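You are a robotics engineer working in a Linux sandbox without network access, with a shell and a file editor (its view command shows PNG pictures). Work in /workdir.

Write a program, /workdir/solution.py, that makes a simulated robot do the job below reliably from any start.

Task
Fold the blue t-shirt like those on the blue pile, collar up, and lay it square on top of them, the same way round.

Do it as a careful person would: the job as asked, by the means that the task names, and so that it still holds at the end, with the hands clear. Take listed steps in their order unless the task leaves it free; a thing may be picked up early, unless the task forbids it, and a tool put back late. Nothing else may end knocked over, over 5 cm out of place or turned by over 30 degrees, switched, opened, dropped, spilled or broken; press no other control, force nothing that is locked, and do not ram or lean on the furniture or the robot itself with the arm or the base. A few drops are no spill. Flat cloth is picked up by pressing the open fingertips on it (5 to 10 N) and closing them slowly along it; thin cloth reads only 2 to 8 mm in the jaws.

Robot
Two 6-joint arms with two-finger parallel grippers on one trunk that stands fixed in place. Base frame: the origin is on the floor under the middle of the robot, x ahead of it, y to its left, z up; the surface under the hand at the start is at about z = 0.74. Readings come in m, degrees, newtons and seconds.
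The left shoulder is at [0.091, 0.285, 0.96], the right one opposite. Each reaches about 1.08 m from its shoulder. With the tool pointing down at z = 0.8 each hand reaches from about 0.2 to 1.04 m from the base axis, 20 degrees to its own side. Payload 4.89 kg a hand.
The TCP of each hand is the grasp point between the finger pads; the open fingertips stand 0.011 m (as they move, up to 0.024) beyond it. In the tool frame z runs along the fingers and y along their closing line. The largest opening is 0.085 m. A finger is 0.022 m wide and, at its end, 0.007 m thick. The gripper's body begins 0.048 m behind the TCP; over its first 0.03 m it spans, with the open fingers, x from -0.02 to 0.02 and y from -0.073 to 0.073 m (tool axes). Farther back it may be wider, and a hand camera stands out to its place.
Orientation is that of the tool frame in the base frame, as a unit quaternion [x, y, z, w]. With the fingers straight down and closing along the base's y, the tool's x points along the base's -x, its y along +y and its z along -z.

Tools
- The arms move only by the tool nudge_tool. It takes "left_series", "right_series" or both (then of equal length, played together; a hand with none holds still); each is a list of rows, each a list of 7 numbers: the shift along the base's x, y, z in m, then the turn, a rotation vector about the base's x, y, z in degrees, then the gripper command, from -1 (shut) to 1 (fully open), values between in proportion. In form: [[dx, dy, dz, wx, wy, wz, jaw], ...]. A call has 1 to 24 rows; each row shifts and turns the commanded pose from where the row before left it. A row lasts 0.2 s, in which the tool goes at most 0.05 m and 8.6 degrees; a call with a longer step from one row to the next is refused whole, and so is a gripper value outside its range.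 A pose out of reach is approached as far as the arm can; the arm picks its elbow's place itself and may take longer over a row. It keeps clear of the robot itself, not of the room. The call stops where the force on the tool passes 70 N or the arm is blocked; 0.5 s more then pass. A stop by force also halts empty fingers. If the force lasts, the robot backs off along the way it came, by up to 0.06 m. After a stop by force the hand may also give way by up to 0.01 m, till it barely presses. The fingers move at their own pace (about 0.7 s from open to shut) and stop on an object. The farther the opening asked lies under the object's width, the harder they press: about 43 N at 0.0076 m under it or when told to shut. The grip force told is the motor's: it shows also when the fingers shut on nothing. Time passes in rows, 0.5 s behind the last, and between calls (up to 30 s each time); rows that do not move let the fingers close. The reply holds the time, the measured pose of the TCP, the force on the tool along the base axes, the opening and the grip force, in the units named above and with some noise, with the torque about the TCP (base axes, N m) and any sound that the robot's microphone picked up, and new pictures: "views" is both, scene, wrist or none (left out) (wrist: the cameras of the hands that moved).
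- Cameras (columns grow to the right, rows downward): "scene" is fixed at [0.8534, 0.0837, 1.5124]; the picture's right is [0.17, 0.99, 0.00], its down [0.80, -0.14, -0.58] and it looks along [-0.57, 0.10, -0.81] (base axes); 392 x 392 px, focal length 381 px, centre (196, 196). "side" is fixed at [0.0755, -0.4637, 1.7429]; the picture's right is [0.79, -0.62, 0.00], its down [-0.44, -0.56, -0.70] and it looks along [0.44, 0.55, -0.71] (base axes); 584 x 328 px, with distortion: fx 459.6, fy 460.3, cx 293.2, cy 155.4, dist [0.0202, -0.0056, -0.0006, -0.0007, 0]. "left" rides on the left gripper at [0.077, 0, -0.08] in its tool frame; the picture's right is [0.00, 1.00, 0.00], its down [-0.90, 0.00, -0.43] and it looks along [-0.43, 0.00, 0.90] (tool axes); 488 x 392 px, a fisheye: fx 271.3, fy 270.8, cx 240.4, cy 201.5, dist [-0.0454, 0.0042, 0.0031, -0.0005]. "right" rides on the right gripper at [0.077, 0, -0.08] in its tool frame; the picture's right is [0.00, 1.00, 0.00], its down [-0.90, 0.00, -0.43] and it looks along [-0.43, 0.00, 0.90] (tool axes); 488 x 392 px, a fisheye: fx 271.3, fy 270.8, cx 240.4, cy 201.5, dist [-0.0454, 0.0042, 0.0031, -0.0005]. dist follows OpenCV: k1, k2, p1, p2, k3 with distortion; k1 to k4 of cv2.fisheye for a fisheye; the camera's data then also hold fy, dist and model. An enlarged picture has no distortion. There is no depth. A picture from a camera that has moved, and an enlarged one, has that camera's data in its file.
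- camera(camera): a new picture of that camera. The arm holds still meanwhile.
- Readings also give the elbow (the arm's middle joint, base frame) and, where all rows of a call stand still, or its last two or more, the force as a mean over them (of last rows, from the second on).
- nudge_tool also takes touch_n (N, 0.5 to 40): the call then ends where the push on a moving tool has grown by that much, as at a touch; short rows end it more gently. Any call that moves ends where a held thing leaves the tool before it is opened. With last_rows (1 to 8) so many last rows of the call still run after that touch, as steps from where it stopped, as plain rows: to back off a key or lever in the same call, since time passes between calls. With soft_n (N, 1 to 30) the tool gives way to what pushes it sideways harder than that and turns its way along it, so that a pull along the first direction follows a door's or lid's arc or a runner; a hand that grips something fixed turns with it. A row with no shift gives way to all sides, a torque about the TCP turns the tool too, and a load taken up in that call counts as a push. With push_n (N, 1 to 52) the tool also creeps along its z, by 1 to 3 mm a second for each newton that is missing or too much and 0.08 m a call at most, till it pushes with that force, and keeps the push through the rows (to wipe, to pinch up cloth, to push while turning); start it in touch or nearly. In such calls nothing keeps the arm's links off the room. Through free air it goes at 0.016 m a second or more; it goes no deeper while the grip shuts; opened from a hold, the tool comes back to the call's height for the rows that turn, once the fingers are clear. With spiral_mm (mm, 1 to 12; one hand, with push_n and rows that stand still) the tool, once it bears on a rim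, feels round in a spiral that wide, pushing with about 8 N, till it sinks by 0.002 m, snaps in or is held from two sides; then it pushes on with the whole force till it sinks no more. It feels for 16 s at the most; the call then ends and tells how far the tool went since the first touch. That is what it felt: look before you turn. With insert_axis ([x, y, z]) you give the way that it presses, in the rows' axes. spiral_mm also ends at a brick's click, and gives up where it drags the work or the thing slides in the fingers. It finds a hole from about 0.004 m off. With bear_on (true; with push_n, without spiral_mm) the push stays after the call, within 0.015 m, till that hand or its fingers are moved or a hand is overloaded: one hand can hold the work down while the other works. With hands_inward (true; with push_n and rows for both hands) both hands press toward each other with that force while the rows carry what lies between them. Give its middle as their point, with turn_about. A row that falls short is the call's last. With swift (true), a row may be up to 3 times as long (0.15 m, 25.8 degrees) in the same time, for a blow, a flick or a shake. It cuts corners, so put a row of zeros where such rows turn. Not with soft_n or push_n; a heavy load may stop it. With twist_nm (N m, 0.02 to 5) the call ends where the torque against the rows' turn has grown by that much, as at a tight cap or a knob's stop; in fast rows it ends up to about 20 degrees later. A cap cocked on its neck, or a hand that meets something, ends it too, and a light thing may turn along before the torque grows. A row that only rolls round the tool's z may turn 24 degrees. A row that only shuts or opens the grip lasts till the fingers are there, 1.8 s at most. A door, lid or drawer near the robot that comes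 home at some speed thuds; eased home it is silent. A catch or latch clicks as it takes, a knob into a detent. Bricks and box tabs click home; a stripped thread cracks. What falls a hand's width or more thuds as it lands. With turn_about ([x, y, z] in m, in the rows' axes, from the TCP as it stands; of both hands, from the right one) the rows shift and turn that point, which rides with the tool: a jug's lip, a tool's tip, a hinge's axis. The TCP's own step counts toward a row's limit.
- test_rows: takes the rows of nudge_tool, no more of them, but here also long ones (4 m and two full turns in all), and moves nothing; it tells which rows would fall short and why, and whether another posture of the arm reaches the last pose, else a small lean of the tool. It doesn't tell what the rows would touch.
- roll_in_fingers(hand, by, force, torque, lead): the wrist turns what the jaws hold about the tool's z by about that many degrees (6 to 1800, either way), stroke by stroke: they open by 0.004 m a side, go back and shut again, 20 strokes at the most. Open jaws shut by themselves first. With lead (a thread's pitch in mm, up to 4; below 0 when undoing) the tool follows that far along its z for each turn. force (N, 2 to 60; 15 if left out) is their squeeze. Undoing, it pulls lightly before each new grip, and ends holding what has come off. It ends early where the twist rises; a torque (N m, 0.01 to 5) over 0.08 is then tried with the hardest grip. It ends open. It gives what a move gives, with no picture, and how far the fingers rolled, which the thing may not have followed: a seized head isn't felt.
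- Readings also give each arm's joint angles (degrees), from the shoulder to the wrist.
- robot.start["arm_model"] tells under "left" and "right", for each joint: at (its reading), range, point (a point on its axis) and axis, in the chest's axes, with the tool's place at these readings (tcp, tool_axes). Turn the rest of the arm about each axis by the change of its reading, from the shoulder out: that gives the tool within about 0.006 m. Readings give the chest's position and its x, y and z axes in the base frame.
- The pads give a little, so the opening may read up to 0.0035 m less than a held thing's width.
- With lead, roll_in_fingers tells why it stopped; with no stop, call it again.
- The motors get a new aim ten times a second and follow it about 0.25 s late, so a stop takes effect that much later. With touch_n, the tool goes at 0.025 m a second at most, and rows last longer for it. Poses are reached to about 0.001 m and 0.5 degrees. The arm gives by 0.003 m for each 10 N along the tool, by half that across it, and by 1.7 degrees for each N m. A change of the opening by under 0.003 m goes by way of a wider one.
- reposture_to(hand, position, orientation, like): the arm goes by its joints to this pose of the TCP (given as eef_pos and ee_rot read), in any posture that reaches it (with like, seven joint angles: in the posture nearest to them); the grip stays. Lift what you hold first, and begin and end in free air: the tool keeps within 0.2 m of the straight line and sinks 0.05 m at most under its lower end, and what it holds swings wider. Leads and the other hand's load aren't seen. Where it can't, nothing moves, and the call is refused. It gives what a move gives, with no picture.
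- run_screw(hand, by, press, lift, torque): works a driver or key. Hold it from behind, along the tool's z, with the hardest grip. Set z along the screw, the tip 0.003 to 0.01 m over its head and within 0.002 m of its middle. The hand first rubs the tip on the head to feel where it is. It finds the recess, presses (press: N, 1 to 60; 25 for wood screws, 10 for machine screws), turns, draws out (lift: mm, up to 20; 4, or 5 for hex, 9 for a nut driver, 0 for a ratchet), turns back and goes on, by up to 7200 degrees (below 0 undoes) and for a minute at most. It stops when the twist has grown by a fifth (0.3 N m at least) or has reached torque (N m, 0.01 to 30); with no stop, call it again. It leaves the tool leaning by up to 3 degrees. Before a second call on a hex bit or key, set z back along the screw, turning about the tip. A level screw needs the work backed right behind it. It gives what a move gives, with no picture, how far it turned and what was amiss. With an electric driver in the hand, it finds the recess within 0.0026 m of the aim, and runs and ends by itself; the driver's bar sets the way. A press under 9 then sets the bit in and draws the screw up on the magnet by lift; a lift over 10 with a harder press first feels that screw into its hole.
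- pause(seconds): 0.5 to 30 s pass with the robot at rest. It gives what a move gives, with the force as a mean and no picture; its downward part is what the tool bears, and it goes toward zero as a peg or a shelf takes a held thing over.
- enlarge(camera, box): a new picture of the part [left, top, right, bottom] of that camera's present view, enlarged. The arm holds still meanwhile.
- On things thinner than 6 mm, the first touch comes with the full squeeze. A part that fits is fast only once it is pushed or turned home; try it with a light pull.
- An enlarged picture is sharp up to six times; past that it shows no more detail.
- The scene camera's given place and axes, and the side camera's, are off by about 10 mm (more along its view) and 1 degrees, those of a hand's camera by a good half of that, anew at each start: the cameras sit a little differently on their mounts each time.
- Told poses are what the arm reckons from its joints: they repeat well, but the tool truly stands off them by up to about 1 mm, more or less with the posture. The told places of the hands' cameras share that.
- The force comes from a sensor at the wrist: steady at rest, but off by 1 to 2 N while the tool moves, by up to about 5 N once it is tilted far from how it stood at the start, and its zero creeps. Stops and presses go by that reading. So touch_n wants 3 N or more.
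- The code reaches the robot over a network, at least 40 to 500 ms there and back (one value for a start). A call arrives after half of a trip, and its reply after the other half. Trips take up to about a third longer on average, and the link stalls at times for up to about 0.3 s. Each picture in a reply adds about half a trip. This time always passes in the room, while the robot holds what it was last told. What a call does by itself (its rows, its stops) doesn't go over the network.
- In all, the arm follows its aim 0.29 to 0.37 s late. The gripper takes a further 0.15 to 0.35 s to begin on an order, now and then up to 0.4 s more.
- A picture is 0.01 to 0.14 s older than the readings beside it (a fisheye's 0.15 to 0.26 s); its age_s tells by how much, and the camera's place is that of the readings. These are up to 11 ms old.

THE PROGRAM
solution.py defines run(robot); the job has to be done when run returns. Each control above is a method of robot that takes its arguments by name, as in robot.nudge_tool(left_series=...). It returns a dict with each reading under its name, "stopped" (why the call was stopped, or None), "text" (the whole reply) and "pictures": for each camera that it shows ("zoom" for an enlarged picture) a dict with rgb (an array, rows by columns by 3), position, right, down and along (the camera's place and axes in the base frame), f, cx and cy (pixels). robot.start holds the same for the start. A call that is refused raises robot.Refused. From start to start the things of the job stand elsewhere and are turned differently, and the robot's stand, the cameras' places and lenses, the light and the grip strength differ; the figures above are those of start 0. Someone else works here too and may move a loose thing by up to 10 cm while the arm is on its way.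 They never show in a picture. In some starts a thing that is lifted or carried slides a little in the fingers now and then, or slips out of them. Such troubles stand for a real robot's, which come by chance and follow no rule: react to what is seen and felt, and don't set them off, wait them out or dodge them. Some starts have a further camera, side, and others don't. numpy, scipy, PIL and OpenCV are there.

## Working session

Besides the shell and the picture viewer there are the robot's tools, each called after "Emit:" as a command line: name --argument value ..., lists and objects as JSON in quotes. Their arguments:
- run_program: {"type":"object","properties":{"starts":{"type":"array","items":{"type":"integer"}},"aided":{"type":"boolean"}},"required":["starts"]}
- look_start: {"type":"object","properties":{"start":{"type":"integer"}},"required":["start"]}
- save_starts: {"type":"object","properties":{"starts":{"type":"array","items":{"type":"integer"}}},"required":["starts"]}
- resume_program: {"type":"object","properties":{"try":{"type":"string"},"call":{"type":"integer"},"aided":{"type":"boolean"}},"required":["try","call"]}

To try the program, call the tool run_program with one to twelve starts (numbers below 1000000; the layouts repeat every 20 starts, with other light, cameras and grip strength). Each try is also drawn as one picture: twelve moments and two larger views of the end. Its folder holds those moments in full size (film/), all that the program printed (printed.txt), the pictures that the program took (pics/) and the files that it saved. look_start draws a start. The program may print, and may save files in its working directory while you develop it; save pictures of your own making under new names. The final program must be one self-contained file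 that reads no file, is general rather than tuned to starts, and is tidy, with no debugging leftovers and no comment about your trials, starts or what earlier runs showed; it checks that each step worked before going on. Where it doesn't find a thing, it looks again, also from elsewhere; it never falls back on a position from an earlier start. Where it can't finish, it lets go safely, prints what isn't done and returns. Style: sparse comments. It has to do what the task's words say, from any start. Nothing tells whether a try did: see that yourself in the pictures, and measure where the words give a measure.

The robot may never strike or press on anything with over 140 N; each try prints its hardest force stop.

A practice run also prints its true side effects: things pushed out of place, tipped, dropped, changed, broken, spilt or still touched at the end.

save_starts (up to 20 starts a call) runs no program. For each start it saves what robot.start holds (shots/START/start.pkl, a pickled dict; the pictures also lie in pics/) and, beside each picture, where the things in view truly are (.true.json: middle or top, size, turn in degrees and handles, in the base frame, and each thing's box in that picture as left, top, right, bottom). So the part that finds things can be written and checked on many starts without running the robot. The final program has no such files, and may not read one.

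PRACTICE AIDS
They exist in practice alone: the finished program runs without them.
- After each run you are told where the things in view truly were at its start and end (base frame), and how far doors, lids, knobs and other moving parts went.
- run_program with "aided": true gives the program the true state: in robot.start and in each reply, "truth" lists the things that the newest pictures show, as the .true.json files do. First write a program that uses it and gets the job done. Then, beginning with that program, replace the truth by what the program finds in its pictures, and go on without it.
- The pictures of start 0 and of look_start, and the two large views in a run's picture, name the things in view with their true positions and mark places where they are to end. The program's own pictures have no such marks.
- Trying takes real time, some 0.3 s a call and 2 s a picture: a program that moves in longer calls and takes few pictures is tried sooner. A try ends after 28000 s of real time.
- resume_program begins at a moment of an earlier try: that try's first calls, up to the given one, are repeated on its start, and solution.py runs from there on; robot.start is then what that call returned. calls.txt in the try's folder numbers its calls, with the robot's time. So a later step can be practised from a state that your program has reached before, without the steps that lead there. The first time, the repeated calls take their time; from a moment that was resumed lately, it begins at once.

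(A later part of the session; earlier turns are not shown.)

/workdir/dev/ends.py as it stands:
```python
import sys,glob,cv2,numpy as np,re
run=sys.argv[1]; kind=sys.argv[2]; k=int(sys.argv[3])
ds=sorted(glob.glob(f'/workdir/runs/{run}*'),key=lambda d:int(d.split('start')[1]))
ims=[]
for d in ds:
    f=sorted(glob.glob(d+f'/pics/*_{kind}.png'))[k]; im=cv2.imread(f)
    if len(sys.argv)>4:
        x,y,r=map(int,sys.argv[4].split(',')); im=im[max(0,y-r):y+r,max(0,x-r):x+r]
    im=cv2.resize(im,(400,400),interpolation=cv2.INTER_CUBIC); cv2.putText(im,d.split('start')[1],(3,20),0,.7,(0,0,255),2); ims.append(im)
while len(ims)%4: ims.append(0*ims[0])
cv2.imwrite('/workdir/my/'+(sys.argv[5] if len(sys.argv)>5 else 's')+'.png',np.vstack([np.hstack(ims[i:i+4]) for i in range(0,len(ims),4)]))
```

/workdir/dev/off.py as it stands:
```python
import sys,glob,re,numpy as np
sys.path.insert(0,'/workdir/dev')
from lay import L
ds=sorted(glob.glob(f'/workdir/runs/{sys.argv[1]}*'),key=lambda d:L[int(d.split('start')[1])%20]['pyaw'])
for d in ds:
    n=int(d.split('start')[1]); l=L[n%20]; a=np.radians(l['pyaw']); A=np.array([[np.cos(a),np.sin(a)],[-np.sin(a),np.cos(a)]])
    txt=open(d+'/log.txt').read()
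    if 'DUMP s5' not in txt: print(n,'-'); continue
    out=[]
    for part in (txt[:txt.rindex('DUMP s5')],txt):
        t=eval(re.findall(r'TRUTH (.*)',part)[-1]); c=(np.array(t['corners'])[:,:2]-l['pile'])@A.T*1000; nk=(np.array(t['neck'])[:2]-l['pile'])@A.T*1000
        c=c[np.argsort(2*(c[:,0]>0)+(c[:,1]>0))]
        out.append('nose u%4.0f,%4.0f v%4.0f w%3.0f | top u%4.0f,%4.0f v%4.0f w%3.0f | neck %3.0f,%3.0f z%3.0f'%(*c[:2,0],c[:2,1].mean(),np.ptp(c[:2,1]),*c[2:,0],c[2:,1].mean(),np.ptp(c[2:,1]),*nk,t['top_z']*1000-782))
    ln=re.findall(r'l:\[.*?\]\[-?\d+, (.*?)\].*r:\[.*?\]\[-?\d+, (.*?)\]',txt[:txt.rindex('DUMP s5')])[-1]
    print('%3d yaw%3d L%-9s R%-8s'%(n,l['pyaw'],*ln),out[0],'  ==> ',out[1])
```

```bash
cd /workdir; for d in runs/026*; do echo $d; grep -E '^(strip|packet|MOVED)' $d/log.txt; grep '^pile' $d/log.txt | tail -1; tail -3 $d/printed.txt; done; python3 dev/off.py 026; python3 dev/ends.py 026 left -2 240,185,125; python3 dev/ends.py 026 left -1 250,160,160 s2
```

```text
runs/026_start11
strip c[0.503, 0.036] yaw-0.7 L0.431 W0.176 taper-0.008 fill1.01 over0.009
packet True c[0.587, 0.036] yaw-0.0 L0.226 W0.178 taper0.004 fill1.00 over0.008
packet True c[0.585, 0.037] yaw180.1 L0.230 W0.176 taper0.002 fill1.00 over0.008
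pile c[0.4, 0.439] yaw4.6 L0.218 W0.195 taper-0.018 fill0.98 over0.010
Stopped: the shirt stands 0.033 m over the pile's edge. Not done: see it lie square.
runs/026_start12
strip c[0.604, 0.115] yaw3.1 L0.432 W0.185 taper-0.004 fill1.01 over0.009
packet True c[0.589, 0.109] yaw5.7 L0.226 W0.188 taper0.006 fill0.99 over0.007
packet True c[0.59, 0.111] yaw173.3 L0.231 W0.186 taper0.000 fill0.99 over0.008
pile c[0.616, 0.51] yaw-11.6 L0.216 W0.180 taper0.014 fill0.99 over0.006
Stopped: stopped in row 5 (left hand): the held thing left the tool; the commanded pose is now the measured one. Not done: smooth it, see it lie square.
runs/026_start13
strip c[0.462, 0.037] yaw0.8 L0.433 W0.181 taper-0.005 fill1.01 over0.009
packet True c[0.565, 0.039] yaw1.3 L0.212 W0.182 taper0.005 fill1.00 over0.006
packet True c[0.567, 0.04] yaw182.4 L0.219 W0.183 taper-0.007 fill0.99 over0.010
pile c[0.52, 0.435] yaw9.3 L0.217 W0.194 taper0.011 fill0.99 over0.009
The shirt lies folded on the pile.
runs/026_start14
strip c[0.524, 0.016] yaw3.6 L0.432 W0.179 taper-0.004 fill1.01 over0.009
packet True c[0.583, 0.021] yaw4.9 L0.225 W0.180 taper0.006 fill1.00 over0.007
packet True c[0.58, 0.02] yaw181.2 L0.231 W0.179 taper0.005 fill1.00 over0.008
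pile c[0.377, 0.382] yaw6.4 L0.210 W0.194 taper0.015 fill0.99 over0.014
The shirt lies folded on the pile.
runs/026_start15
strip c[0.508, 0.11] yaw1.4 L0.435 W0.183 taper0.000 fill1.01 over0.006
packet True c[0.585, 0.109] yaw2.3 L0.223 W0.183 taper0.010 fill1.00 over0.008
packet True c[0.587, 0.109] yaw164.5 L0.228 W0.185 taper0.005 fill0.99 over0.010
packet True c[0.586, 0.108] yaw180.9 L0.229 W0.183 taper0.007 fill0.99 over0.008
pile c[0.34, 0.503] yaw3.2 L0.213 W0.179 taper0.014 fill0.99 over0.007
Stopped: an arm was blocked. Not done: lay the shirt on the pile, smooth it, see it lie square.
runs/026_start16
strip c[0.47, 0.006] yaw5.1 L0.430 W0.172 taper0.001 fill0.99 over0.011
packet True c[0.573, 0.013] yaw5.6 L0.214 W0.174 taper0.016 fill1.00 over0.007
packet True c[0.574, 0.013] yaw179.7 L0.220 W0.171 taper0.009 fill1.00 over0.008
pile c[0.507, 0.446] yaw1.4 L0.213 W0.177 taper0.014 fill0.99 over0.006
Stopped: stopped in row 5 (left hand): the held thing left the tool; the commanded pose is now the measured one. Not done: smooth it, see it lie square.
runs/026_start17
strip c[0.482, 0.027] yaw-2.4 L0.430 W0.184 taper-0.007 fill1.01 over0.009
packet True c[0.579, 0.022] yaw-1.5 L0.221 W0.185 taper0.003 fill1.00 over0.009
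packet True c[0.577, 0.021] yaw179.6 L0.227 W0.184 taper-0.000 fill1.00 over0.007
pile c[0.491, 0.395] yaw21.2 L0.215 W0.180 taper0.012 fill0.99 over0.006
Stopped: stopped in row 4 (left hand): the held thing left the tool; the commanded pose is now the measured one. Not done: see it lie square.
runs/026_start18
strip c[0.546, 0.03] yaw0.2 L0.432 W0.178 taper-0.011 fill1.01 over0.010
packet True c[0.586, 0.026] yaw0.4 L0.225 W0.181 taper0.003 fill1.00 over0.007
packet True c[0.588, 0.028] yaw181.1 L0.231 W0.177 taper0.007 fill1.00 over0.008
pile c[0.436, 0.4] yaw-23.5 L0.218 W0.193 taper-0.004 fill0.98 over0.009
The shirt lies folded on the pile.
runs/026_start19
strip c[0.56, 0.13] yaw2.8 L0.435 W0.180 taper0.001 fill1.01 over0.010
packet True c[0.588, 0.126] yaw2.0 L0.222 W0.184 taper0.008 fill0.99 over0.007
packet True c[0.588, 0.129] yaw178.7 L0.227 W0.181 taper0.006 fill1.00 over0.008
pile c[0.503, 0.499] yaw-3.7 L0.214 W0.180 taper0.013 fill0.99 over0.007
Stopped: stopped in row 5 (left hand): the held thing left the tool; the commanded pose is now the measured one. Not done: smooth it, see it lie square.
runs/026_start2
strip c[0.479, 0.03] yaw2.3 L0.433 W0.184 taper-0.003 fill1.01 over0.009
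packet True c[0.58, 0.035] yaw3.1 L0.221 W0.186 taper0.002 fill1.00 over0.007
packet True c[0.58, 0.035] yaw180.4 L0.228 W0.184 taper-0.001 fill1.00 over0.007
pile c[0.355, 0.452] yaw-1.6 L0.222 W0.196 taper-0.006 fill0.95 over0.011
The shirt lies folded on the pile.
runs/026_start5
strip c[0.486, 0.06] yaw5.5 L0.430 W0.182 taper-0.005 fill1.01 over0.008
packet True c[0.577, 0.07] yaw6.1 L0.217 W0.183 taper0.004 fill1.00 over0.008
packet True c[0.578, 0.069] yaw180.3 L0.224 W0.181 taper0.002 fill1.00 over0.006
pile c[0.439, 0.458] yaw15.6 L0.213 W0.178 taper0.012 fill0.98 over0.005
Stopped: stopped in row 5 (left hand): the held thing left the tool; the commanded pose is now the measured one. Not done: smooth it, see it lie square.
runs/026_start7
strip c[0.474, 0.016] yaw-1.7 L0.434 W0.183 taper-0.007 fill1.01 over0.008
packet True c[0.579, 0.011] yaw-0.1 L0.215 W0.187 taper-0.000 fill1.00 over0.007
packet True c[0.58, 0.013] yaw181.7 L0.221 W0.187 taper-0.005 fill0.99 over0.009
pile c[0.534, 0.418] yaw-14.5 L0.215 W0.181 taper0.012 fill0.99 over0.007
Stopped: stopped in row 5 (left hand): the held thing left the tool; the commanded pose is now the measured one. Not done: smooth it, see it lie square.
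 18 yaw-17 L10, -8    R20, -43  nose u-107,-103 v  20 w184 | top u  69,  75 v  -3 w151 | neck  85, -4 z 52   ==>  nose u-105, -95 v  20 w183 | top u  74, 103 v -12 w173 | neck  96,-13 z 37
  7 yaw-15 L10, -16   R20, -43  nose u-100,-101 v   5 w188 | top u  73,  79 v  -4 w150 | neck  63, -6 z 57   ==>  nose u-100, -90 v   6 w188 | top u  82, 108 v -14 w167 | neck  67,-20 z 38
 12 yaw-12 L10, -8    R0, -52   nose u-108,-101 v  19 w188 | top u  88,  86 v  -2 w138 | neck  87, -7 z 51   ==>  nose u-108, -90 v  19 w188 | top u  64, 103 v -13 w181 | neck  88,-26 z 36
 19 yaw -5 L10, 0     R20, -43  nose u-107,-106 v   7 w183 | top u  69,  78 v  -3 w153 | neck  84, -2 z 50   ==>  nose u-107,-101 v   7 w183 | top u  83,  95 v  -9 w164 | neck  86,-13 z 37
 16 yaw  1 L10, -24   R20, -43  nose u-104, -89 v  23 w165 | top u  65,  85 v  -7 w138 | neck  81,  1 z 60   ==>  nose u-103, -75 v  23 w164 | top u  81, 121 v -20 w155 | neck  85,-22 z 39
 15 yaw  2 L25, -30   R20, -43  nose u-160,-102 v -98 w  9 | top u-161, -65 v  57 w 52 | neck -76, -9 z199   ==>  nose u-160,-102 v -98 w  9 | top u-161, -65 v  57 w 52 | neck -76, -9 z199
  2 yaw  6 L10, -30   R20, -43  nose u -97, -92 v  10 w186 | top u  71,  54 v   8 w178 | neck  81, -1 z 55   ==>  nose u -99, -85 v  13 w187 | top u  83, 111 v -11 w180 | neck  97, -2 z 38
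 14 yaw  8 L10, -8    R20, -43  nose u-100,-105 v   8 w184 | top u  69,  89 v -10 w142 | neck  72,  7 z 53   ==>  nose u -97,-102 v   8 w184 | top u  93,  97 v   5 w174 | neck 101, 12 z 33
 11 yaw 11 L10, -24   R20, -43  nose u-108, -90 v  25 w183 | top u  83,  81 v   0 w129 | neck  93,  5 z 52   ==>  nose u-107, -84 v  23 w181 | top u  74, 105 v  -7 w178 | neck 107, -1 z 34
 13 yaw 12 L10, -24   R20, -43  nose u -87, -94 v  13 w187 | top u  88,  88 v  -7 w142 | neck  74, 11 z 50   ==>  nose u -86, -90 v  14 w187 | top u  99, 118 v  -6 w175 | neck  95,  9 z 34
  5 yaw 15 L10, -24   R20, -43  nose u-100, -90 v   9 w187 | top u  76,  82 v  -5 w144 | neck  84, 12 z 51   ==>  nose u -99, -85 v   9 w187 | top u  84, 105 v  -7 w183 | neck  92,  1 z 37
 17 yaw 20 L-10, -16  R20, -43  nose u-101, -99 v   8 w188 | top u  66,  80 v  -5 w149 | neck  77, -8 z 50   ==>  nose u-100, -96 v   9 w187 | top u  75,  90 v  -5 w182 | neck  82,-12 z 40
```

View /workdir/my/s.png

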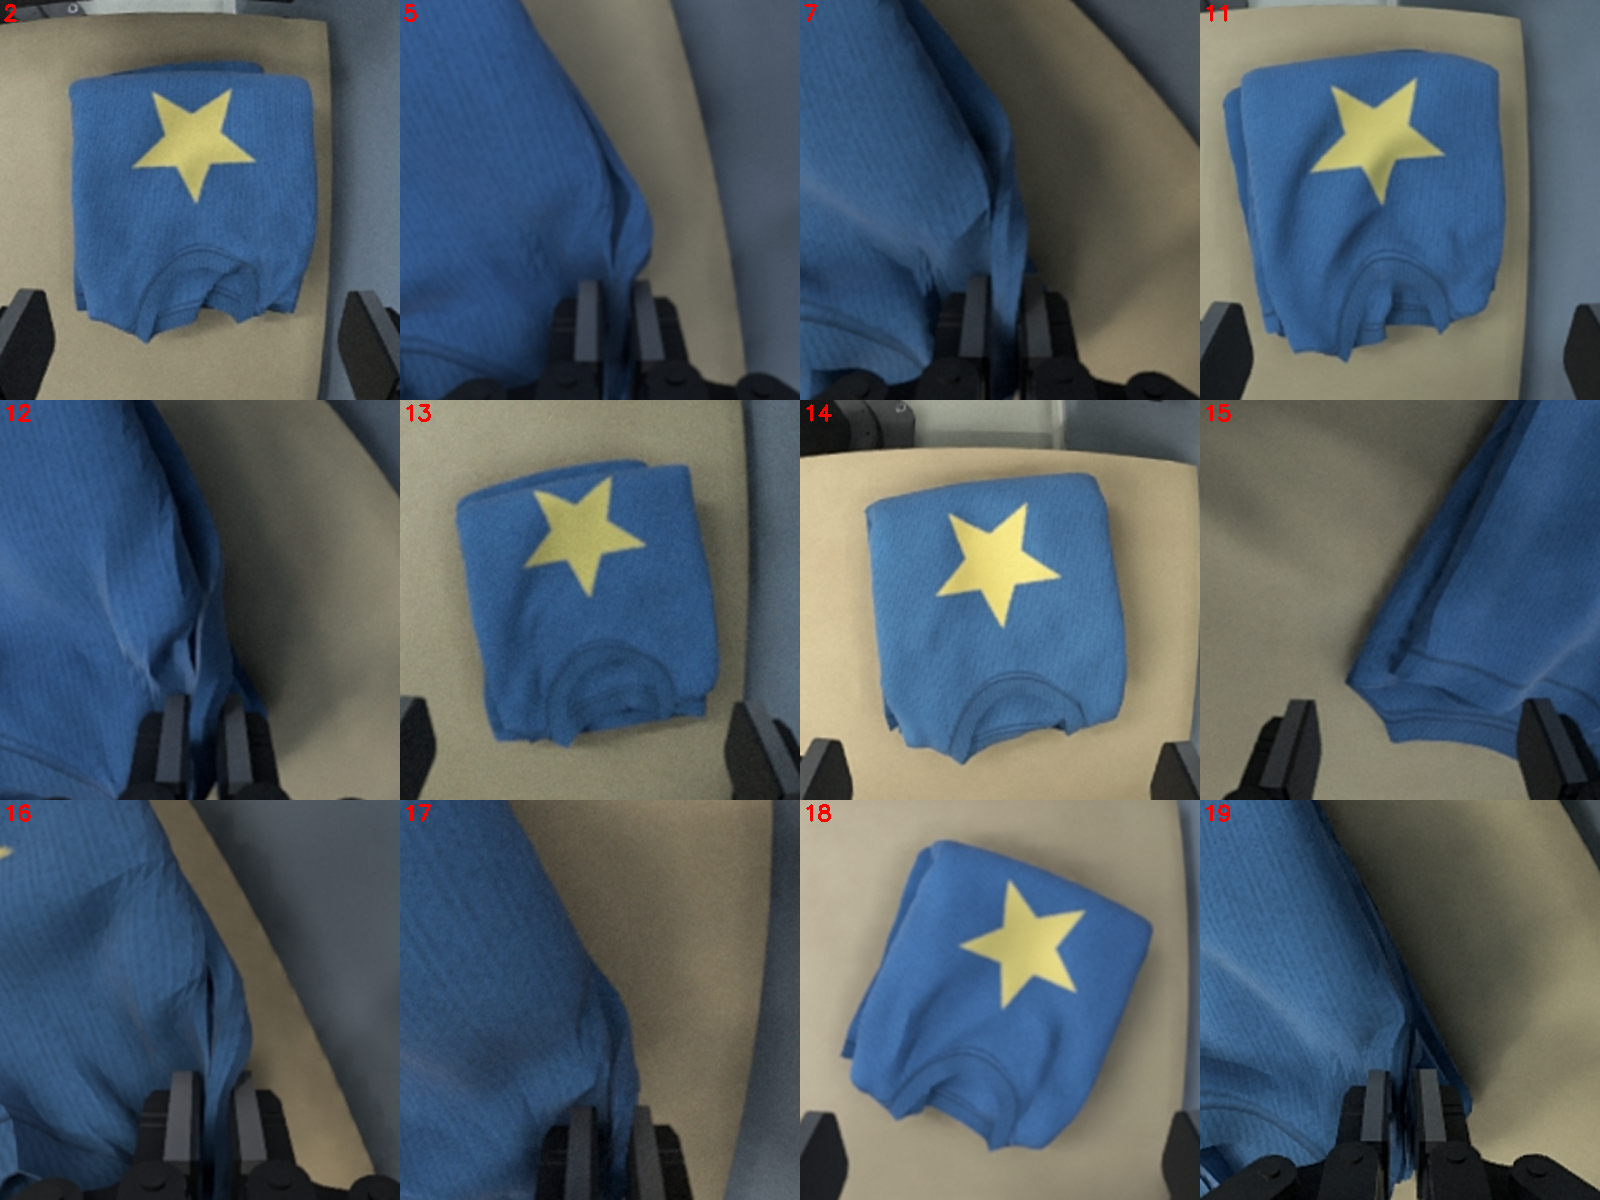

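```bash
cd /workdir; wc -l src/*.py; cat src/a_head.py src/c_arms.py
```

```text
   62 src/a_head.py
  317 src/b_vision.py
  187 src/c_arms.py
  366 src/d_job.py
  932 total
"""Folds a t-shirt that lies face down and lays it, collar up, on its pile.

Both sides are folded in and the hem is brought up to the shoulders. The packet is spun round,
lifted by its collar end, turned over onto the pile and smoothed. Only the hand cameras are used.
"""
from contextlib import suppress
from itertools import product

import cv2
import numpy as np
from scipy import ndimage
from scipy.optimize import least_squares
from scipy.spatial import cKDTree
from scipy.spatial.transform import Rotation as Rot

HANDS = ("left", "right")
SIDE = {"left": 1, "right": -1}
UP = np.array([0.0, 0.0, 1.0])
TABLE_Z = 0.74
TIP = 0.024  # shut fingertips beyond the TCP
OPEN = 0.085
FINGER = 0.007
ATTEMPTS = 4
TOLERANCE = 0.025
SLANT = 62  # between the packet's long axis and the pinches that carry it
LEANS = {"left": [(x, y) for y in (10, 0, -8, -16, -24, -30) for x in (10, 25, -10)],
         "right": [(20, -43), (0, -52), (-20, -52)]}
SPLAYS = [{"left": a, "right": b} for a, b in sorted(product((0, -5, 5, -10), (0, 5, 10)), key=np.linalg.norm)]


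class GiveUp(Exception):
    pass


class Stopped(Exception):
    pass


def unit(deg):
    return np.array([np.cos(np.radians(deg)), np.sin(np.radians(deg))])


def heading(v):
    return float(np.degrees(np.arctan2(v[1], v[0])))


def wrap(deg, period=360.0):
    return (deg + period / 2) % period - period / 2


class Frame:
    """Plane coordinates: u runs toward the collar, v to its left."""

    def __init__(self, origin, yaw):
        self.origin, self.yaw = np.asarray(origin, float), yaw
        self.axes = np.array([unit(yaw), unit(yaw + 90)])

    def local(self, xy):
        return (np.asarray(xy)[..., :2] - self.origin) @ self.axes.T

    def world(self, uv):
        return np.asarray(uv) @ self.axes + self.origin


# ---------------------------------------------------------------- moving
# A pose is [x, y, z of the shut fingertips, yaw, lean toward +x, lean toward +y, opening].

def pose(xy, z, yaw=0.0, lean=(0.0, 0.0), gap=OPEN):
    return np.array([xy[0], xy[1], z, yaw, lean[0], lean[1], gap], float)


def changed(p, shift=(0.0, 0.0), rise=0.0, gap=None):
    return pose(p[:2] + shift, p[2] + rise, p[3], p[4:6], p[6] if gap is None else gap)


def rotation(p):
    lean = Rot.from_rotvec([-p[5], p[4], 0], degrees=True)
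    return lean * Rot.from_euler("z", p[3], degrees=True) * Rot.from_quat([0, 1, 0, 0])


def posed(tip, rot, gap):
    back = -rot.apply(UP)
    lean = heading([back[2], np.hypot(*back[:2])]) * unit(heading(back))
    yaw = -(rotation(pose([0, 0], 0, 0, lean)).inv() * rot).as_rotvec(degrees=True)[2]
    return pose(tip, tip[2], yaw, lean, gap)


def fingertip(p, toward, thickness=0.0):
    """The inner edge of the fingertip on that side, seen from the pose's point."""
    rot, half = rotation(p), max(p[6], thickness) / 2
    side = np.sign(rot.apply([0, 1, 0])[:2] @ toward)
    return rot.apply([0, side * half, np.sqrt(0.0572 ** 2 - (half - 0.006) ** 2) - 0.0572])


def on_finger(p, toward, thickness=0.0):
    """The pose that has the fingertip on that side at p's point."""
    return np.append(p[:3] - fingertip(p, toward, thickness), p[3:])


def between(a, b, count):
    return list(np.linspace(a, b, count + 1)[1:])


def arm_shape(hand, p):
    """Spheres (x, y, z, radius) along the arm in that pose, or None if it is out of reach."""
    side, tip = SIDE[hand], p[:3]
    base = np.array([0.06, 0.42 * side, 0.96])
    x, y, z = rotation(p).as_matrix().T
    wrist = tip - 0.266 * z
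    radius = np.linalg.norm((wrist - base)[:2])
    if radius < 0.2:
        return None
    pan = heading(wrist - base) + side * np.degrees(np.arcsin(0.134 / radius))
    ahead, left = np.append(unit(pan), 0), np.append(unit(pan + 90), 0)
    inward = -side * left
    link = np.cross(z, left)
    joint = wrist - 0.1 * link / np.linalg.norm(link)
    forearm = joint - 0.127 * inward
    out, rise = (forearm - base) @ ahead, forearm[2] - base[2]
    span = np.hypot(out, rise)
    if not 0.16 < span < 0.808:
        return None
    slope = np.arctan2(rise, out) + np.arccos((0.425 ** 2 + span ** 2 - 0.392 ** 2) / (2 * 0.425 * span))
    elbow = base + 0.425 * (np.cos(slope) * ahead + np.sin(slope) * UP)
    parts = [(base + 0.04 * inward, base + 0.158 * inward, 0.06), (base + 0.138 * inward, elbow + 0.138 * inward, 0.05),
             (elbow, elbow + 0.147 * inward, 0.055), (elbow, forearm, 0.04), (forearm - 0.02 * inward, joint, 0.04),
             (joint, wrist, 0.045), (wrist - 0.02 * z, tip - 0.12 * z, 0.04),
             (tip - 0.085 * z - 0.05 * y, tip - 0.085 * z + 0.05 * y, 0.022),
             (tip - 0.104 * z + 0.077 * x, tip - 0.14 * z + 0.05 * x, 0.022), (tip - 0.01 * z, tip - 0.08 * z, 0.015)]
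    return np.vstack([np.linspace([*a, r], [*b, r], 9) for a, b, r in parts])


def arm_gap(a, b):
    return (np.linalg.norm(a[:, None, :3] - b[:, :3], axis=2) - a[:, 3:] - b[:, 3]).min()


def room_gap(shape, limits):
    """Distance to the table, to its far and left ends and to the robot's stand."""
    moving = shape[18:]
    stand = np.hypot(np.maximum(moving[:, 0] - 0.17, 0), np.maximum(moving[:, 2] - 0.80, 0))
    wrist = shape[27:54, 2].min() - TABLE_Z - 0.072
    return min(wrist, (np.minimum((limits - moving[:, :2]).min(1), stand - 0.01) - moving[:, 3]).min())


class Arms:
    REST = {"left": pose([0.50, 0.28], 1.02), "right": pose([0.45, -0.18], 1.02)}

    def __init__(self, robot):
        self.robot, self.state = robot, robot.start
        self.gap = {hand: OPEN for hand in HANDS}
        self.limits = np.array([np.inf, np.inf])

    def tool(self, hand):
        return np.array(self.state[hand + "_eef_pos"]), Rot.from_quat(self.state[hand + "_ee_rot"])

    def pose(self, hand):
        tcp, rot = self.tool(hand)
        return posed(tcp + TIP * rot.apply(UP), rot, self.gap[hand])

    def holding(self, hands):
        return all(self.state[hand + "_finger_gap"] > 0.0012 for hand in hands)

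    def push(self, hand):
        return self.state[hand + "_wrist_force"][2]

    def clearance(self, poses):
        """The least room that the arms have in these poses; negative if they cannot be taken."""
        shapes = [arm_shape(hand, p) for hand, p in poses.items()]
        if any(shape is None for shape in shapes):
            return -1.0
        gaps = [room_gap(shape, self.limits) for shape in shapes]
        return min(gaps + [arm_gap(*shapes) - 0.025] if len(shapes) == 2 else gaps)

    def path_clearance(self, paths):
        return min(self.clearance(dict(zip(paths, poses))) for poses in zip(*paths.values()))

    def roomiest(self, plans, poses):
        """The first plan whose poses leave the arms room, or else the one that comes nearest to it."""
        tried = []
        for plan in plans:
            tried.append((self.path_clearance(poses(plan)), plan))
            if tried[-1][0] > 0.002:
                break
        room, plan = max(tried, key=lambda entry: entry[0])
        if room < -0.02:
            raise GiveUp("the arms have no room")
        return plan

    def follow(self, paths, step=0.04, **options):
        """Runs through lists of poses, one list for each hand that moves."""
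        dense = {hand: [self.pose(hand)] for hand in paths}
        for goals in zip(*paths.values()):
            deltas = [goal - dense[hand][-1] for hand, goal in zip(paths, goals)]
            count = max(max(np.linalg.norm(d[:3]) / step, np.linalg.norm(d[3:6]) / 7.0) for d in deltas)
            for hand, goal in zip(paths, goals):
                dense[hand] += between(dense[hand][-1], goal, max(1, int(np.ceil(count))))
        rows = {hand: [self.row(a, b) for a, b in zip(poses, poses[1:])] for hand, poses in dense.items()}
        total = len(next(iter(rows.values())))
        for first in range(0, total, 24):
            self.send({hand: r[first:first + 24] for hand, r in rows.items()}, **options)
            for hand in paths:
                miss = (self.pose(hand) - dense[hand][min(first + 24, total)])[:2 if options else 3]
                if np.linalg.norm(miss) > 0.012:
                    raise Stopped(f"the {hand} hand fell short of its goal")

    def carry(self, paths):
        """Follows the paths with cloth in the jaws; tells whether it arrived in all of them."""
        try:
            self.follow(paths, 0.035)
        except Stopped:
            return False
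        return self.holding(paths)

    def way_back(self, paths):
        misses = sum(np.linalg.norm((path - self.pose(hand))[:, :3], axis=1) for hand, path in paths.items())
        return {hand: path[misses.argmin()::-1] for hand, path in paths.items()}

    @staticmethod
    def row(a, b):
        ra, rb = rotation(a), rotation(b)
        shift = b[:3] - a[:3] - TIP * (rb.apply(UP) - ra.apply(UP))
        return [*shift, *(rb * ra.inv()).as_rotvec(degrees=True), np.clip(2 * b[6] / OPEN - 1, -1, 1)]

    def send(self, rows, **options):
        series = {hand + "_series": np.array(r, float).tolist() for hand, r in rows.items()}
        self.state = self.robot.nudge_tool(**series, **options)
        self.gap.update({hand: (r[-1][6] + 1) * OPEN / 2 for hand, r in rows.items()})
        if self.state["stopped"]:
            raise Stopped(self.state["stopped"])

    def hold(self, hands, count, **options):
        self.send({hand: [[0] * 6 + [2 * self.gap[hand] / OPEN - 1]] * count for hand in hands}, **options)

    def travel(self, goals):
        """Takes the empty hands to these poses, above all that is on the table and clear of each other."""
        now = {hand: self.pose(hand) for hand in HANDS}
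        goals = {**now, **goals}

        def high(poses):
            return {hand: changed(p, rise=max(0, TABLE_Z + 0.12 - p[2])) for hand, p in poses.items()}

        a, b = high(now), high(goals)
        for via in ([], [{**a, "left": b["left"]}], [{**a, "right": b["right"]}], [self.REST],
                    [{**a, "right": self.REST["right"]}, {**b, "right": self.REST["right"]}]):
            stops = [a, *via, b]
            paths = {hand: [p for s, t in zip(stops, stops[1:]) for p in between(s[hand], t[hand], 8)] for hand in HANDS}
            if self.path_clearance(paths) > min(0, self.clearance(a), self.clearance(b)) - 0.003:
                return self.follow({hand: [stop[hand] for stop in stops + [goals]] for hand in HANDS})
        raise GiveUp("the arms have no clear way")
```

```bash
cd /workdir; cat src/d_job.py
```

```text
# ---------------------------------------------------------------- planning
# A plan gives each hand its grip and the poses that lift the cloth, lay it down and leave it.

class Grip:
    """A pinch at an edge: the inner finger stays at `spot`, the outer one comes in along `out`."""

    def __init__(self, edge, out, bite, yaw, splay=0.0, margin=0.009, thickness=0.0015):
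        self.out, self.gap, self.thickness = out, bite + margin, thickness
        self.spot = edge - bite * out
        self.yaw = yaw + wrap(heading(out) - 90 - yaw, 180)
        self.lean = splay * unit(self.yaw)

    def pose(self, height, share=1.0):
        """The inner fingertip is at that height, the outer one lower by the cloth's thickness."""
        gap = share * self.gap
        lean = self.lean + self.out * heading([max(gap, 0.02), self.thickness])
        return on_finger(pose(self.spot, TABLE_Z + height, self.yaw, lean, gap), -self.out, self.thickness)

    def turn_over(self, start, end, height, lean):
        span = end - start
        yaw = self.yaw + 2 * wrap(heading(span) - 90 - self.yaw, 180)
        first = pose(start, TABLE_Z + 0.004, self.yaw, self.lean, 0)
        last = pose(end, TABLE_Z + height, yaw, lean * unit(heading(span)), 0)
        rises = 0.37 * np.linalg.norm(span) * np.sin(np.linspace(0, np.pi, 15)[1:]) ** 1.2
        arc = [changed(p, rise=rise) for p, rise in zip(between(first, last, 14), rises)]
        away = unit(2 * heading(span) - heading(-self.out))
        return self, [changed(first, rise=0.005)] + arc[:7], arc[7:], release(last, span, away)


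def release(last, toward, away):
    """Opens with the finger on that side at rest and strokes the freed edge down."""
    free = on_finger(changed(last, gap=0.04), toward)
    return between(last, free, 3) + [free, changed(free, 0.02 * away, 0.008), changed(free, 0.03 * away, 0.05)]


def loose_corners(shirt, side, width):
    """For each hand the corner that still lies outside, its outward direction, the bite and the fold line."""
    cuff, hem = shirt.corners(side)
    corners = {"left": (cuff, 82, 0.035, width / 2 + 0.005), "right": (hem, 125, 0.04, width / 2)}
    return {hand: (corner, out, min(bite, 0.55 * (corner[1] - line)), line)
            for hand, (corner, out, bite, line) in corners.items() if corner[1] > line + 0.03}


def side_plans(shirt, side, corners):
    frame, mirror = shirt.frame, np.array([1, side])
    for splays, lean in product(SPLAYS, (34, 24, 14)):
        plan = {}
        for hand, (corner, out, bite, line) in corners.items():
            grip = Grip(frame.world(corner * mirror), unit(frame.yaw + side * out), bite, 0, splays[hand])
            u, v = frame.local(grip.spot) * mirror
            plan[hand] = grip.turn_over(grip.spot, frame.world([u, side * (2 * line - v + 0.005)]), 0.026, lean)
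        yield plan


def hem_plans(strip, shoulder):
    """The strip is first drawn toward the robot, to leave the hands room at its far end."""
    frame = strip.frame
    u, v = frame.local(strip.points).T
    slack = frame.world([u.min(), 0])[0] - 0.25
    for lean, pull, splay in product((32, 22, 12), (slack, slack + 0.04, slack - 0.04), (3, 6)):
        plan, back = {}, -max(pull, 0) * frame.axes[0]
        for hand, side in SIDE.items():
            across = np.polyval(strip.edge(side), u.min()) - side * 0.02
            hem = frame.world([u[abs(v - across) < 0.011].min(), across])
            grip = Grip(hem, -frame.axes[0], 0.03, -90 * side, -splay, 0.012, 0.003)
            end = frame.world([u.max() - shoulder - 0.034, across])
            plan[hand] = grip.turn_over(grip.spot + back, end + back, 0.034, lean)
        yield plan


def stack_plans(packet, pile, top):
    """The packet is lifted by its collar end and laid, folded end first and held taut, on the pile."""
    source = Frame(packet.frame.world([-packet.length / 2, 0]), wrap(packet.frame.yaw - 180))
    target = Frame(pile.frame.world([-packet.length / 2, 0]), pile.frame.yaw)
    reach = -source.local(packet.points)[:, 0].min() - 0.066
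    high, low = top + reach + 0.04, top + 0.024

    def plan(hand, lean):
        side = SIDE[hand]
        v = -np.polyval(packet.edge(-side), packet.length / 2) - side * 0.036
        lane = Frame(source.world([-reach, v]), source.yaw + side * (180 - SLANT))
        along, across = lane.local(packet.points).T
        bite = along[abs(across) < 0.014].max()
        grip = Grip(lane.world([bite, 0]), lane.axes[0], bite, -side * (90 + SLANT), 0, 0.012, 0.0075)

        lift = [grip.pose(0.008, 0)]
        for a in range(15, 91, 15):
            turn = Rot.from_euler("zyz", [side * SLANT, a - 180, source.yaw], degrees=True)
            xy = source.world([-reach * unit(a)[0] ** 1.3, v + side * 0.01 * a / 90])
            rot = turn * rotation(pose([0, 0], 0, -90 * side, (180 - a, 0)))
            lift.append(posed([*xy, TABLE_Z + 0.004 + reach * unit(a)[1]], rot, 0))
        hang = changed(lift[-1], rise=high - lift[-1][2])
        yaw = target.yaw + side * (SLANT - 90)
        above = pose(target.world([0.002, v + side * 0.017 - 0.014]), high, yaw, lean, 0)
        last = pose(target.world([0.004 + reach, v + side * 0.017 + 0.004]), low, yaw, lean, 0)
        turned = np.append(0.7 * hang[:3] + 0.3 * above[:3], above[3:])
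        lift += [hang] + between(hang, turned, 4) + between(turned, above, 3)
        lay = list(np.linspace(changed(above, rise=-0.05), last, 6))

        free = on_finger(changed(last, rise=-0.003, gap=0.035), lean)
        clear = changed(free, 0.04 * unit(target.yaw + side * SLANT), 0.004)
        clear[5] -= 8 * (hand == "left")
        leave = between(last, free, 3) + [free, free, clear]
        # One hand lets go after the other, or the taut packet would spring aside.
        leave = leave + [clear] * 6 if hand == "left" else [last] * 6 + leave
        return grip, lift, lay, leave + [changed(clear, rise=0.05)]

    for leans in product(LEANS["left"], LEANS["right"]):
        yield {hand: plan(hand, lean) for hand, lean in zip(HANDS, leans)}


def spread_plans(pile, top):
    """Strokes in which the fingertips part on the collar and on the chest."""
    frame = pile.frame

    def at(below_collar, height, gap, lean):
        p = pose(frame.world([pile.length / 2 - below_collar, 0]), top + height, frame.yaw, lean * frame.axes[0], gap)
        return (on_finger(p, frame.axes[1]) + on_finger(p, -frame.axes[1])) / 2

    for lean in (0, -10, 10, -20, -30):
        path = []
        for place, gap in ((0.036, 0.045), (0.036, 0.055), (0.08, 0.055)):
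            steps = [(0.05, gap)] * 3 + [(0, g) for g in (gap, *np.linspace(gap, OPEN, 6), OPEN, OPEN)] + [(0.05, OPEN)]
            path += [at(place, *step, lean) for step in steps]
        yield {"left": path}


# ---------------------------------------------------------------- the job

class Job:
    def __init__(self, robot):
        self.robot, self.arms = robot, Arms(robot)
        self.mounts = {hand: np.zeros(6) for hand in HANDS}
        self.shirt = self.packet = self.pile = self.pile_top = None

    def look(self, hands=HANDS):
        pictures = {hand: self.robot.camera(camera=hand)["pictures"][hand] for hand in hands}
        return [View(hand, pic, self.arms.tool(hand), self.mounts) for hand, pic in pictures.items()]

    def survey(self):
        """Calibrates the hand cameras and finds the shirt, the pile and the table's ends."""
        flat = TABLE_Z + 0.002
        for ahead, up in ((0.0, 0.0), (0.08, 0.06), (-0.04, 0.1)):
            views = []
            for left, right in ((pose([0.42, 0.34], 1.12, 0, (8, -3)), pose([0.42, -0.12], 1.12, 0, (8, -5))),
                                (pose([0.56, 0.27], 1.04, -75), pose([0.56, -0.12], 1.04, 75)),
                                (pose([0.62, 0.22], 1.0, 0, (25, -12)), pose([0.62, -0.04], 1.0, 0, (25, -12)))):
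                self.arms.travel({"left": changed(left, (ahead, 0), up), "right": changed(right, (ahead, 0), up)})
                views += self.look()
            shirt, pile = split_pile(cloth_map(views, flat))
            if shirt is None or calibrate(views, grow(shirt, 15) & ~grow(pile, 20), flat) > 0.004:
                continue
            shirt, pile = split_pile(cloth_map(views, flat))
            if shirt is None:
                continue
            self.arms.limits = table_limits(views)
            self.shirt, self.pile = Shirt(shirt), Box(pile, 0)
            level = surface_height(views, grow(pile, 15))
            if level and self.shirt.asymmetry < 0.008:
                self.pile_top = level + 0.008
                return self.find_pile()
        raise GiveUp("no open shirt and pile were found")

    def find_pile(self):
        arms = self.arms
        for up in (0.2, 0.2, 0.26, 0.32):
            before = self.pile.frame.origin
            places = (pose(before + [0.02, -aside], self.pile_top + up, 0, (18, -lean))
                      for aside, lean in product((0.01, 0.06, 0.12), (5, 12, 20, 28)))
            arms.travel({**Arms.REST, "left": arms.roomiest(places, lambda p: {"left": [p]})})
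            view, = self.look(["left"])
            mask = cloth_map([view], self.pile_top - 0.016)
            prints = view.sample(view.yellow, GRID, self.pile_top) > 0.5
            cores = [core for core in blobs(shrink(mask, 0.04 / CELL)) if (core & prints).any()]
            if cores:
                mask = blobs(mask & grow(cores[0], 0.058 / CELL))[0]
                self.pile = Box(mask, heading(GRID[mask].mean(0) - GRID[mask & prints].mean(0)))
                if np.linalg.norm(self.pile.frame.origin - before) < 0.04:
                    return
        raise GiveUp("the pile could not be measured")

    def find_cloth(self, centre, length, height):
        """Looks from both sides at the piece of cloth that was last about `centre`."""
        z, ahead = (1.08, -0.02) if length > 0.3 else (0.98, 0.02)
        x = max(centre[0] + ahead, 0.38)
        for up in (0.0, 0.1):
            self.arms.travel({hand: pose([x, centre[1] + 0.115 * SIDE[hand]], z + up, 0, (8, 0)) for hand in HANDS})
            mask = cloth_map(self.look(), TABLE_Z + height)
            cores = blobs(shrink(mask, 0.04 / CELL))
            places = cKDTree([centre, self.pile.frame.origin])
            own = [core for core in cores if places.query(GRID[core].mean(0))[1] == 0]
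            if own:
                near = ndimage.distance_transform_edt(~own[0])
                for other in (ndimage.distance_transform_edt(~core) for core in cores if core is not own[0]):
                    mask &= (other > near) | (other > 0.06 / CELL)
                return next(piece for piece in blobs(mask) if (piece & own[0]).any())
        raise GiveUp("the shirt was lost from sight")

    def find_shirt(self, side, shift=(0.0, 0.0)):
        shirt = self.shirt
        shirt.follow(self.find_cloth(shirt.frame.world([shirt.length / 2, 0]) + shift, shirt.length, 0.004), side)

    def find_packet(self, centre):
        mask = self.find_cloth(centre, self.pile.length, 0.012)
        self.packet = packet = Box(mask, Box(mask, 0).collar_yaw())
        misses = packet.length - self.pile.length, packet.width - self.pile.width, packet.overhang
        return max(np.abs(misses)) < 1.4 * TOLERANCE

    def in_place(self, mask, hands):
        """Whether the cloth below these hands still lies where it was seen."""
        for view in self.look(hands):
            distance = np.linalg.norm(GRID - view.tool[0][:2], axis=2)
            extra = surplus(view, mask, TABLE_Z + 0.004) & ~grow(self.pile.mask, 0.04 / CELL)
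            if area(missing(view, mask, TABLE_Z + 0.004) & (distance < 0.2) | extra & (distance < 0.07)) > 3e-4:
                return False
        return True

    def pile_in_place(self):
        view, = self.look(["right"])
        core = shrink(self.pile.mask, 3)
        return all(area(missing(view, core, z)) < 3e-4 for z in (TABLE_Z + 0.01, self.pile_top - 0.012))

    def press(self, hands, force):
        for _ in range(4):
            self.arms.hold(hands, 5, push_n=force)
            if all(self.arms.push(hand) > 0.6 * force for hand in hands):
                return

    def drag(self, hand, start, force, mask, shift=(0.0, 0.0), turn=0.0):
        """Slides and spins cloth on the table under two fingertips."""
        arms = self.arms
        arms.travel({**Arms.REST, hand: changed(start, rise=0.08)})
        if self.in_place(mask, [hand]):
            arms.follow({hand: [start]})
            self.press([hand], force)
            end = changed(arms.pose(hand), shift)
            end[3] += turn
            arms.follow({hand: [end]}, 0.01, push_n=force)
            arms.follow({hand: [changed(arms.pose(hand), rise=0.06)]}, 0.02)

    def pinch(self, grips):
        arms, paths = self.arms, {}
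        arms.follow({hand: [grip.pose(0.009 + grip.thickness)] for hand, grip in grips.items()})
        self.press(grips, 6.5)
        for hand, grip in grips.items():
            height = arms.pose(hand)[2] - grip.pose(0)[2]
            paths[hand] = [grip.pose(height, share / 6) for share in (5, 4, 3, 2, 1, 0, 0)]
        arms.follow(paths, push_n=6.5)
        return arms.holding(grips)

    def lay_over(self, plans, mask, ready=lambda: True):
        """Carries out the first plan that has room. Cloth that does not come up well is put back."""
        arms = self.arms
        plan = arms.roomiest(plans, lambda plan: {hand: [grip.pose(0.12), grip.pose(0.0)] + (lift + lay)[::2] + leave[-2:]
                                                  for hand, (grip, lift, lay, leave) in plan.items()})
        grips, lifts, lays, leaves = (dict(zip(plan, part)) for part in zip(*plan.values()))
        arms.travel({**Arms.REST, **{hand: grip.pose(0.07) for hand, grip in grips.items()}})
        if not self.in_place(mask, grips):
            return False
        if not (self.pinch(grips) and arms.carry(lifts) and ready()):
            arms.carry(arms.way_back(lifts))
            arms.follow({hand: lifts[hand][:1] + release(lifts[hand][0], -grip.out, grip.out)
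                         for hand, grip in grips.items()}, 0.02)
            return False
        if not arms.carry(lays):
            if arms.holding(grips):
                raise GiveUp("an arm was blocked")
            arms.carry({hand: lay[-1:] for hand, lay in lays.items()})
        arms.follow(leaves, 0.02)
        return True

    def make_room(self, spare=0.0):
        """Draws the shirt away from the robot and from the pile if the hands need the space."""
        shirt = self.shirt
        ahead = 0.26 + 0.8 * max(shirt.frame.origin[1] - 0.07, 0) - GRID[shirt.mask][:, 0].min()
        shift = np.array([ahead if ahead > 0.025 - spare else 0.0, 0.0])
        aside = 0.05 - np.linalg.norm(self.pile.points - shirt.frame.world(shirt.corners(1)[0]) - shift, axis=1).min()
        shift[1] = -aside if aside > 0.025 - spare else 0.0
        if shift.any():
            line = GRID[shirt.mask].mean(0) + np.arange(0, 0.3, CELL)[:, None] * unit(heading(shift))
            spot = line[lookup(shrink(shirt.mask, 0.035 / CELL), line)][-1]
            start = pose(spot, TABLE_Z + 0.008, wrap(heading(shift), 180), gap=0.07)
            hand = max(HANDS, key=lambda hand: self.arms.clearance({**Arms.REST, hand: start}))
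            self.drag(hand, start, 3.5, shirt.mask, shift)
            self.find_shirt(1, shift)

    def fold_side(self, side):
        shirt = self.shirt
        for _ in range(ATTEMPTS):
            self.make_room()
            corners = loose_corners(shirt, side, self.pile.width)
            if corners:
                self.lay_over(side_plans(shirt, side, corners), shirt.mask)
                self.find_shirt(-side)
            if not loose_corners(shirt, side, self.pile.width):
                return
        raise GiveUp("a side does not stay folded in")

    def fold_hem(self):
        shirt = self.shirt
        for _ in range(ATTEMPTS):
            strip = Box(shirt.mask, shirt.frame.yaw)
            if strip.length < 0.85 * shirt.length or abs(strip.width - self.pile.width) > 1.4 * TOLERANCE:
                raise GiveUp("the shirt does not lie as an even strip")
            folded = self.lay_over(hem_plans(strip, shirt.shoulder(strip.width / 2)), strip.mask)
            hands = np.mean([self.arms.pose(hand)[:2] for hand in HANDS], axis=0)
            if folded and self.find_packet(hands - 0.2 * shirt.length * strip.frame.axes[0]):
                return
            self.find_shirt(1)
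        raise GiveUp("the hem could not be brought up")

    def stack(self):
        for _ in range(ATTEMPTS + 1):
            packet = self.packet
            centre, turn = packet.frame.origin, wrap(180 - packet.frame.yaw)
            if abs(turn) > 12:
                self.drag("right", pose(centre, TABLE_Z + 0.016, -turn / 2), 4.0, packet.mask, turn=turn + 4 * np.sign(turn))
            else:
                self.find_pile()
                if self.lay_over(stack_plans(packet, self.pile, self.pile_top), packet.mask, self.pile_in_place):
                    return
            if not self.find_packet(centre):
                raise GiveUp("the packet has come undone")
        raise GiveUp("the packet could not be carried")

    def smooth(self):
        strokes = self.arms.roomiest(spread_plans(self.pile, self.pile_top), lambda plan: plan)
        self.arms.travel({**Arms.REST, "left": strokes["left"][0]})
        self.arms.follow(strokes, 0.02)

    def inspect(self):
        below = self.pile
        self.pile_top += 0.02
        self.find_pile()
        out = abs(below.frame.local(self.pile.points)) - [below.length / 2, below.width / 2]
        if out.max() > below.overhang + TOLERANCE:
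            raise GiveUp(f"the shirt stands {out.max():.3f} m over the pile's edge")

    def withdraw(self):
        arms = self.arms
        arms.follow({hand: [changed(arms.pose(hand), rise=0.01, gap=max(arms.gap[hand], 0.03))] * 4 for hand in HANDS})
        arms.travel(Arms.REST)


def run(robot):
    job = Job(robot)
    steps = [("find the shirt and the pile", job.survey),
             ("make room", lambda: job.make_room(0.01)),
             ("fold in the first side", lambda: job.fold_side(-1)),
             ("fold in the second side", lambda: job.fold_side(1)),
             ("fold the hem up", job.fold_hem),
             ("lay the shirt on the pile", job.stack),
             ("smooth it", job.smooth),
             ("see it lie square", job.inspect)]
    troubles = GiveUp, Stopped, robot.Refused
    try:
        while steps:
            steps[0][1]()
            steps.pop(0)
        print("The shirt lies folded on the pile.")
    except troubles as trouble:
        print(f"Stopped: {trouble}. Not done: {', '.join(name for name, _ in steps)}.")
    with suppress(*troubles):
        job.withdraw()
```

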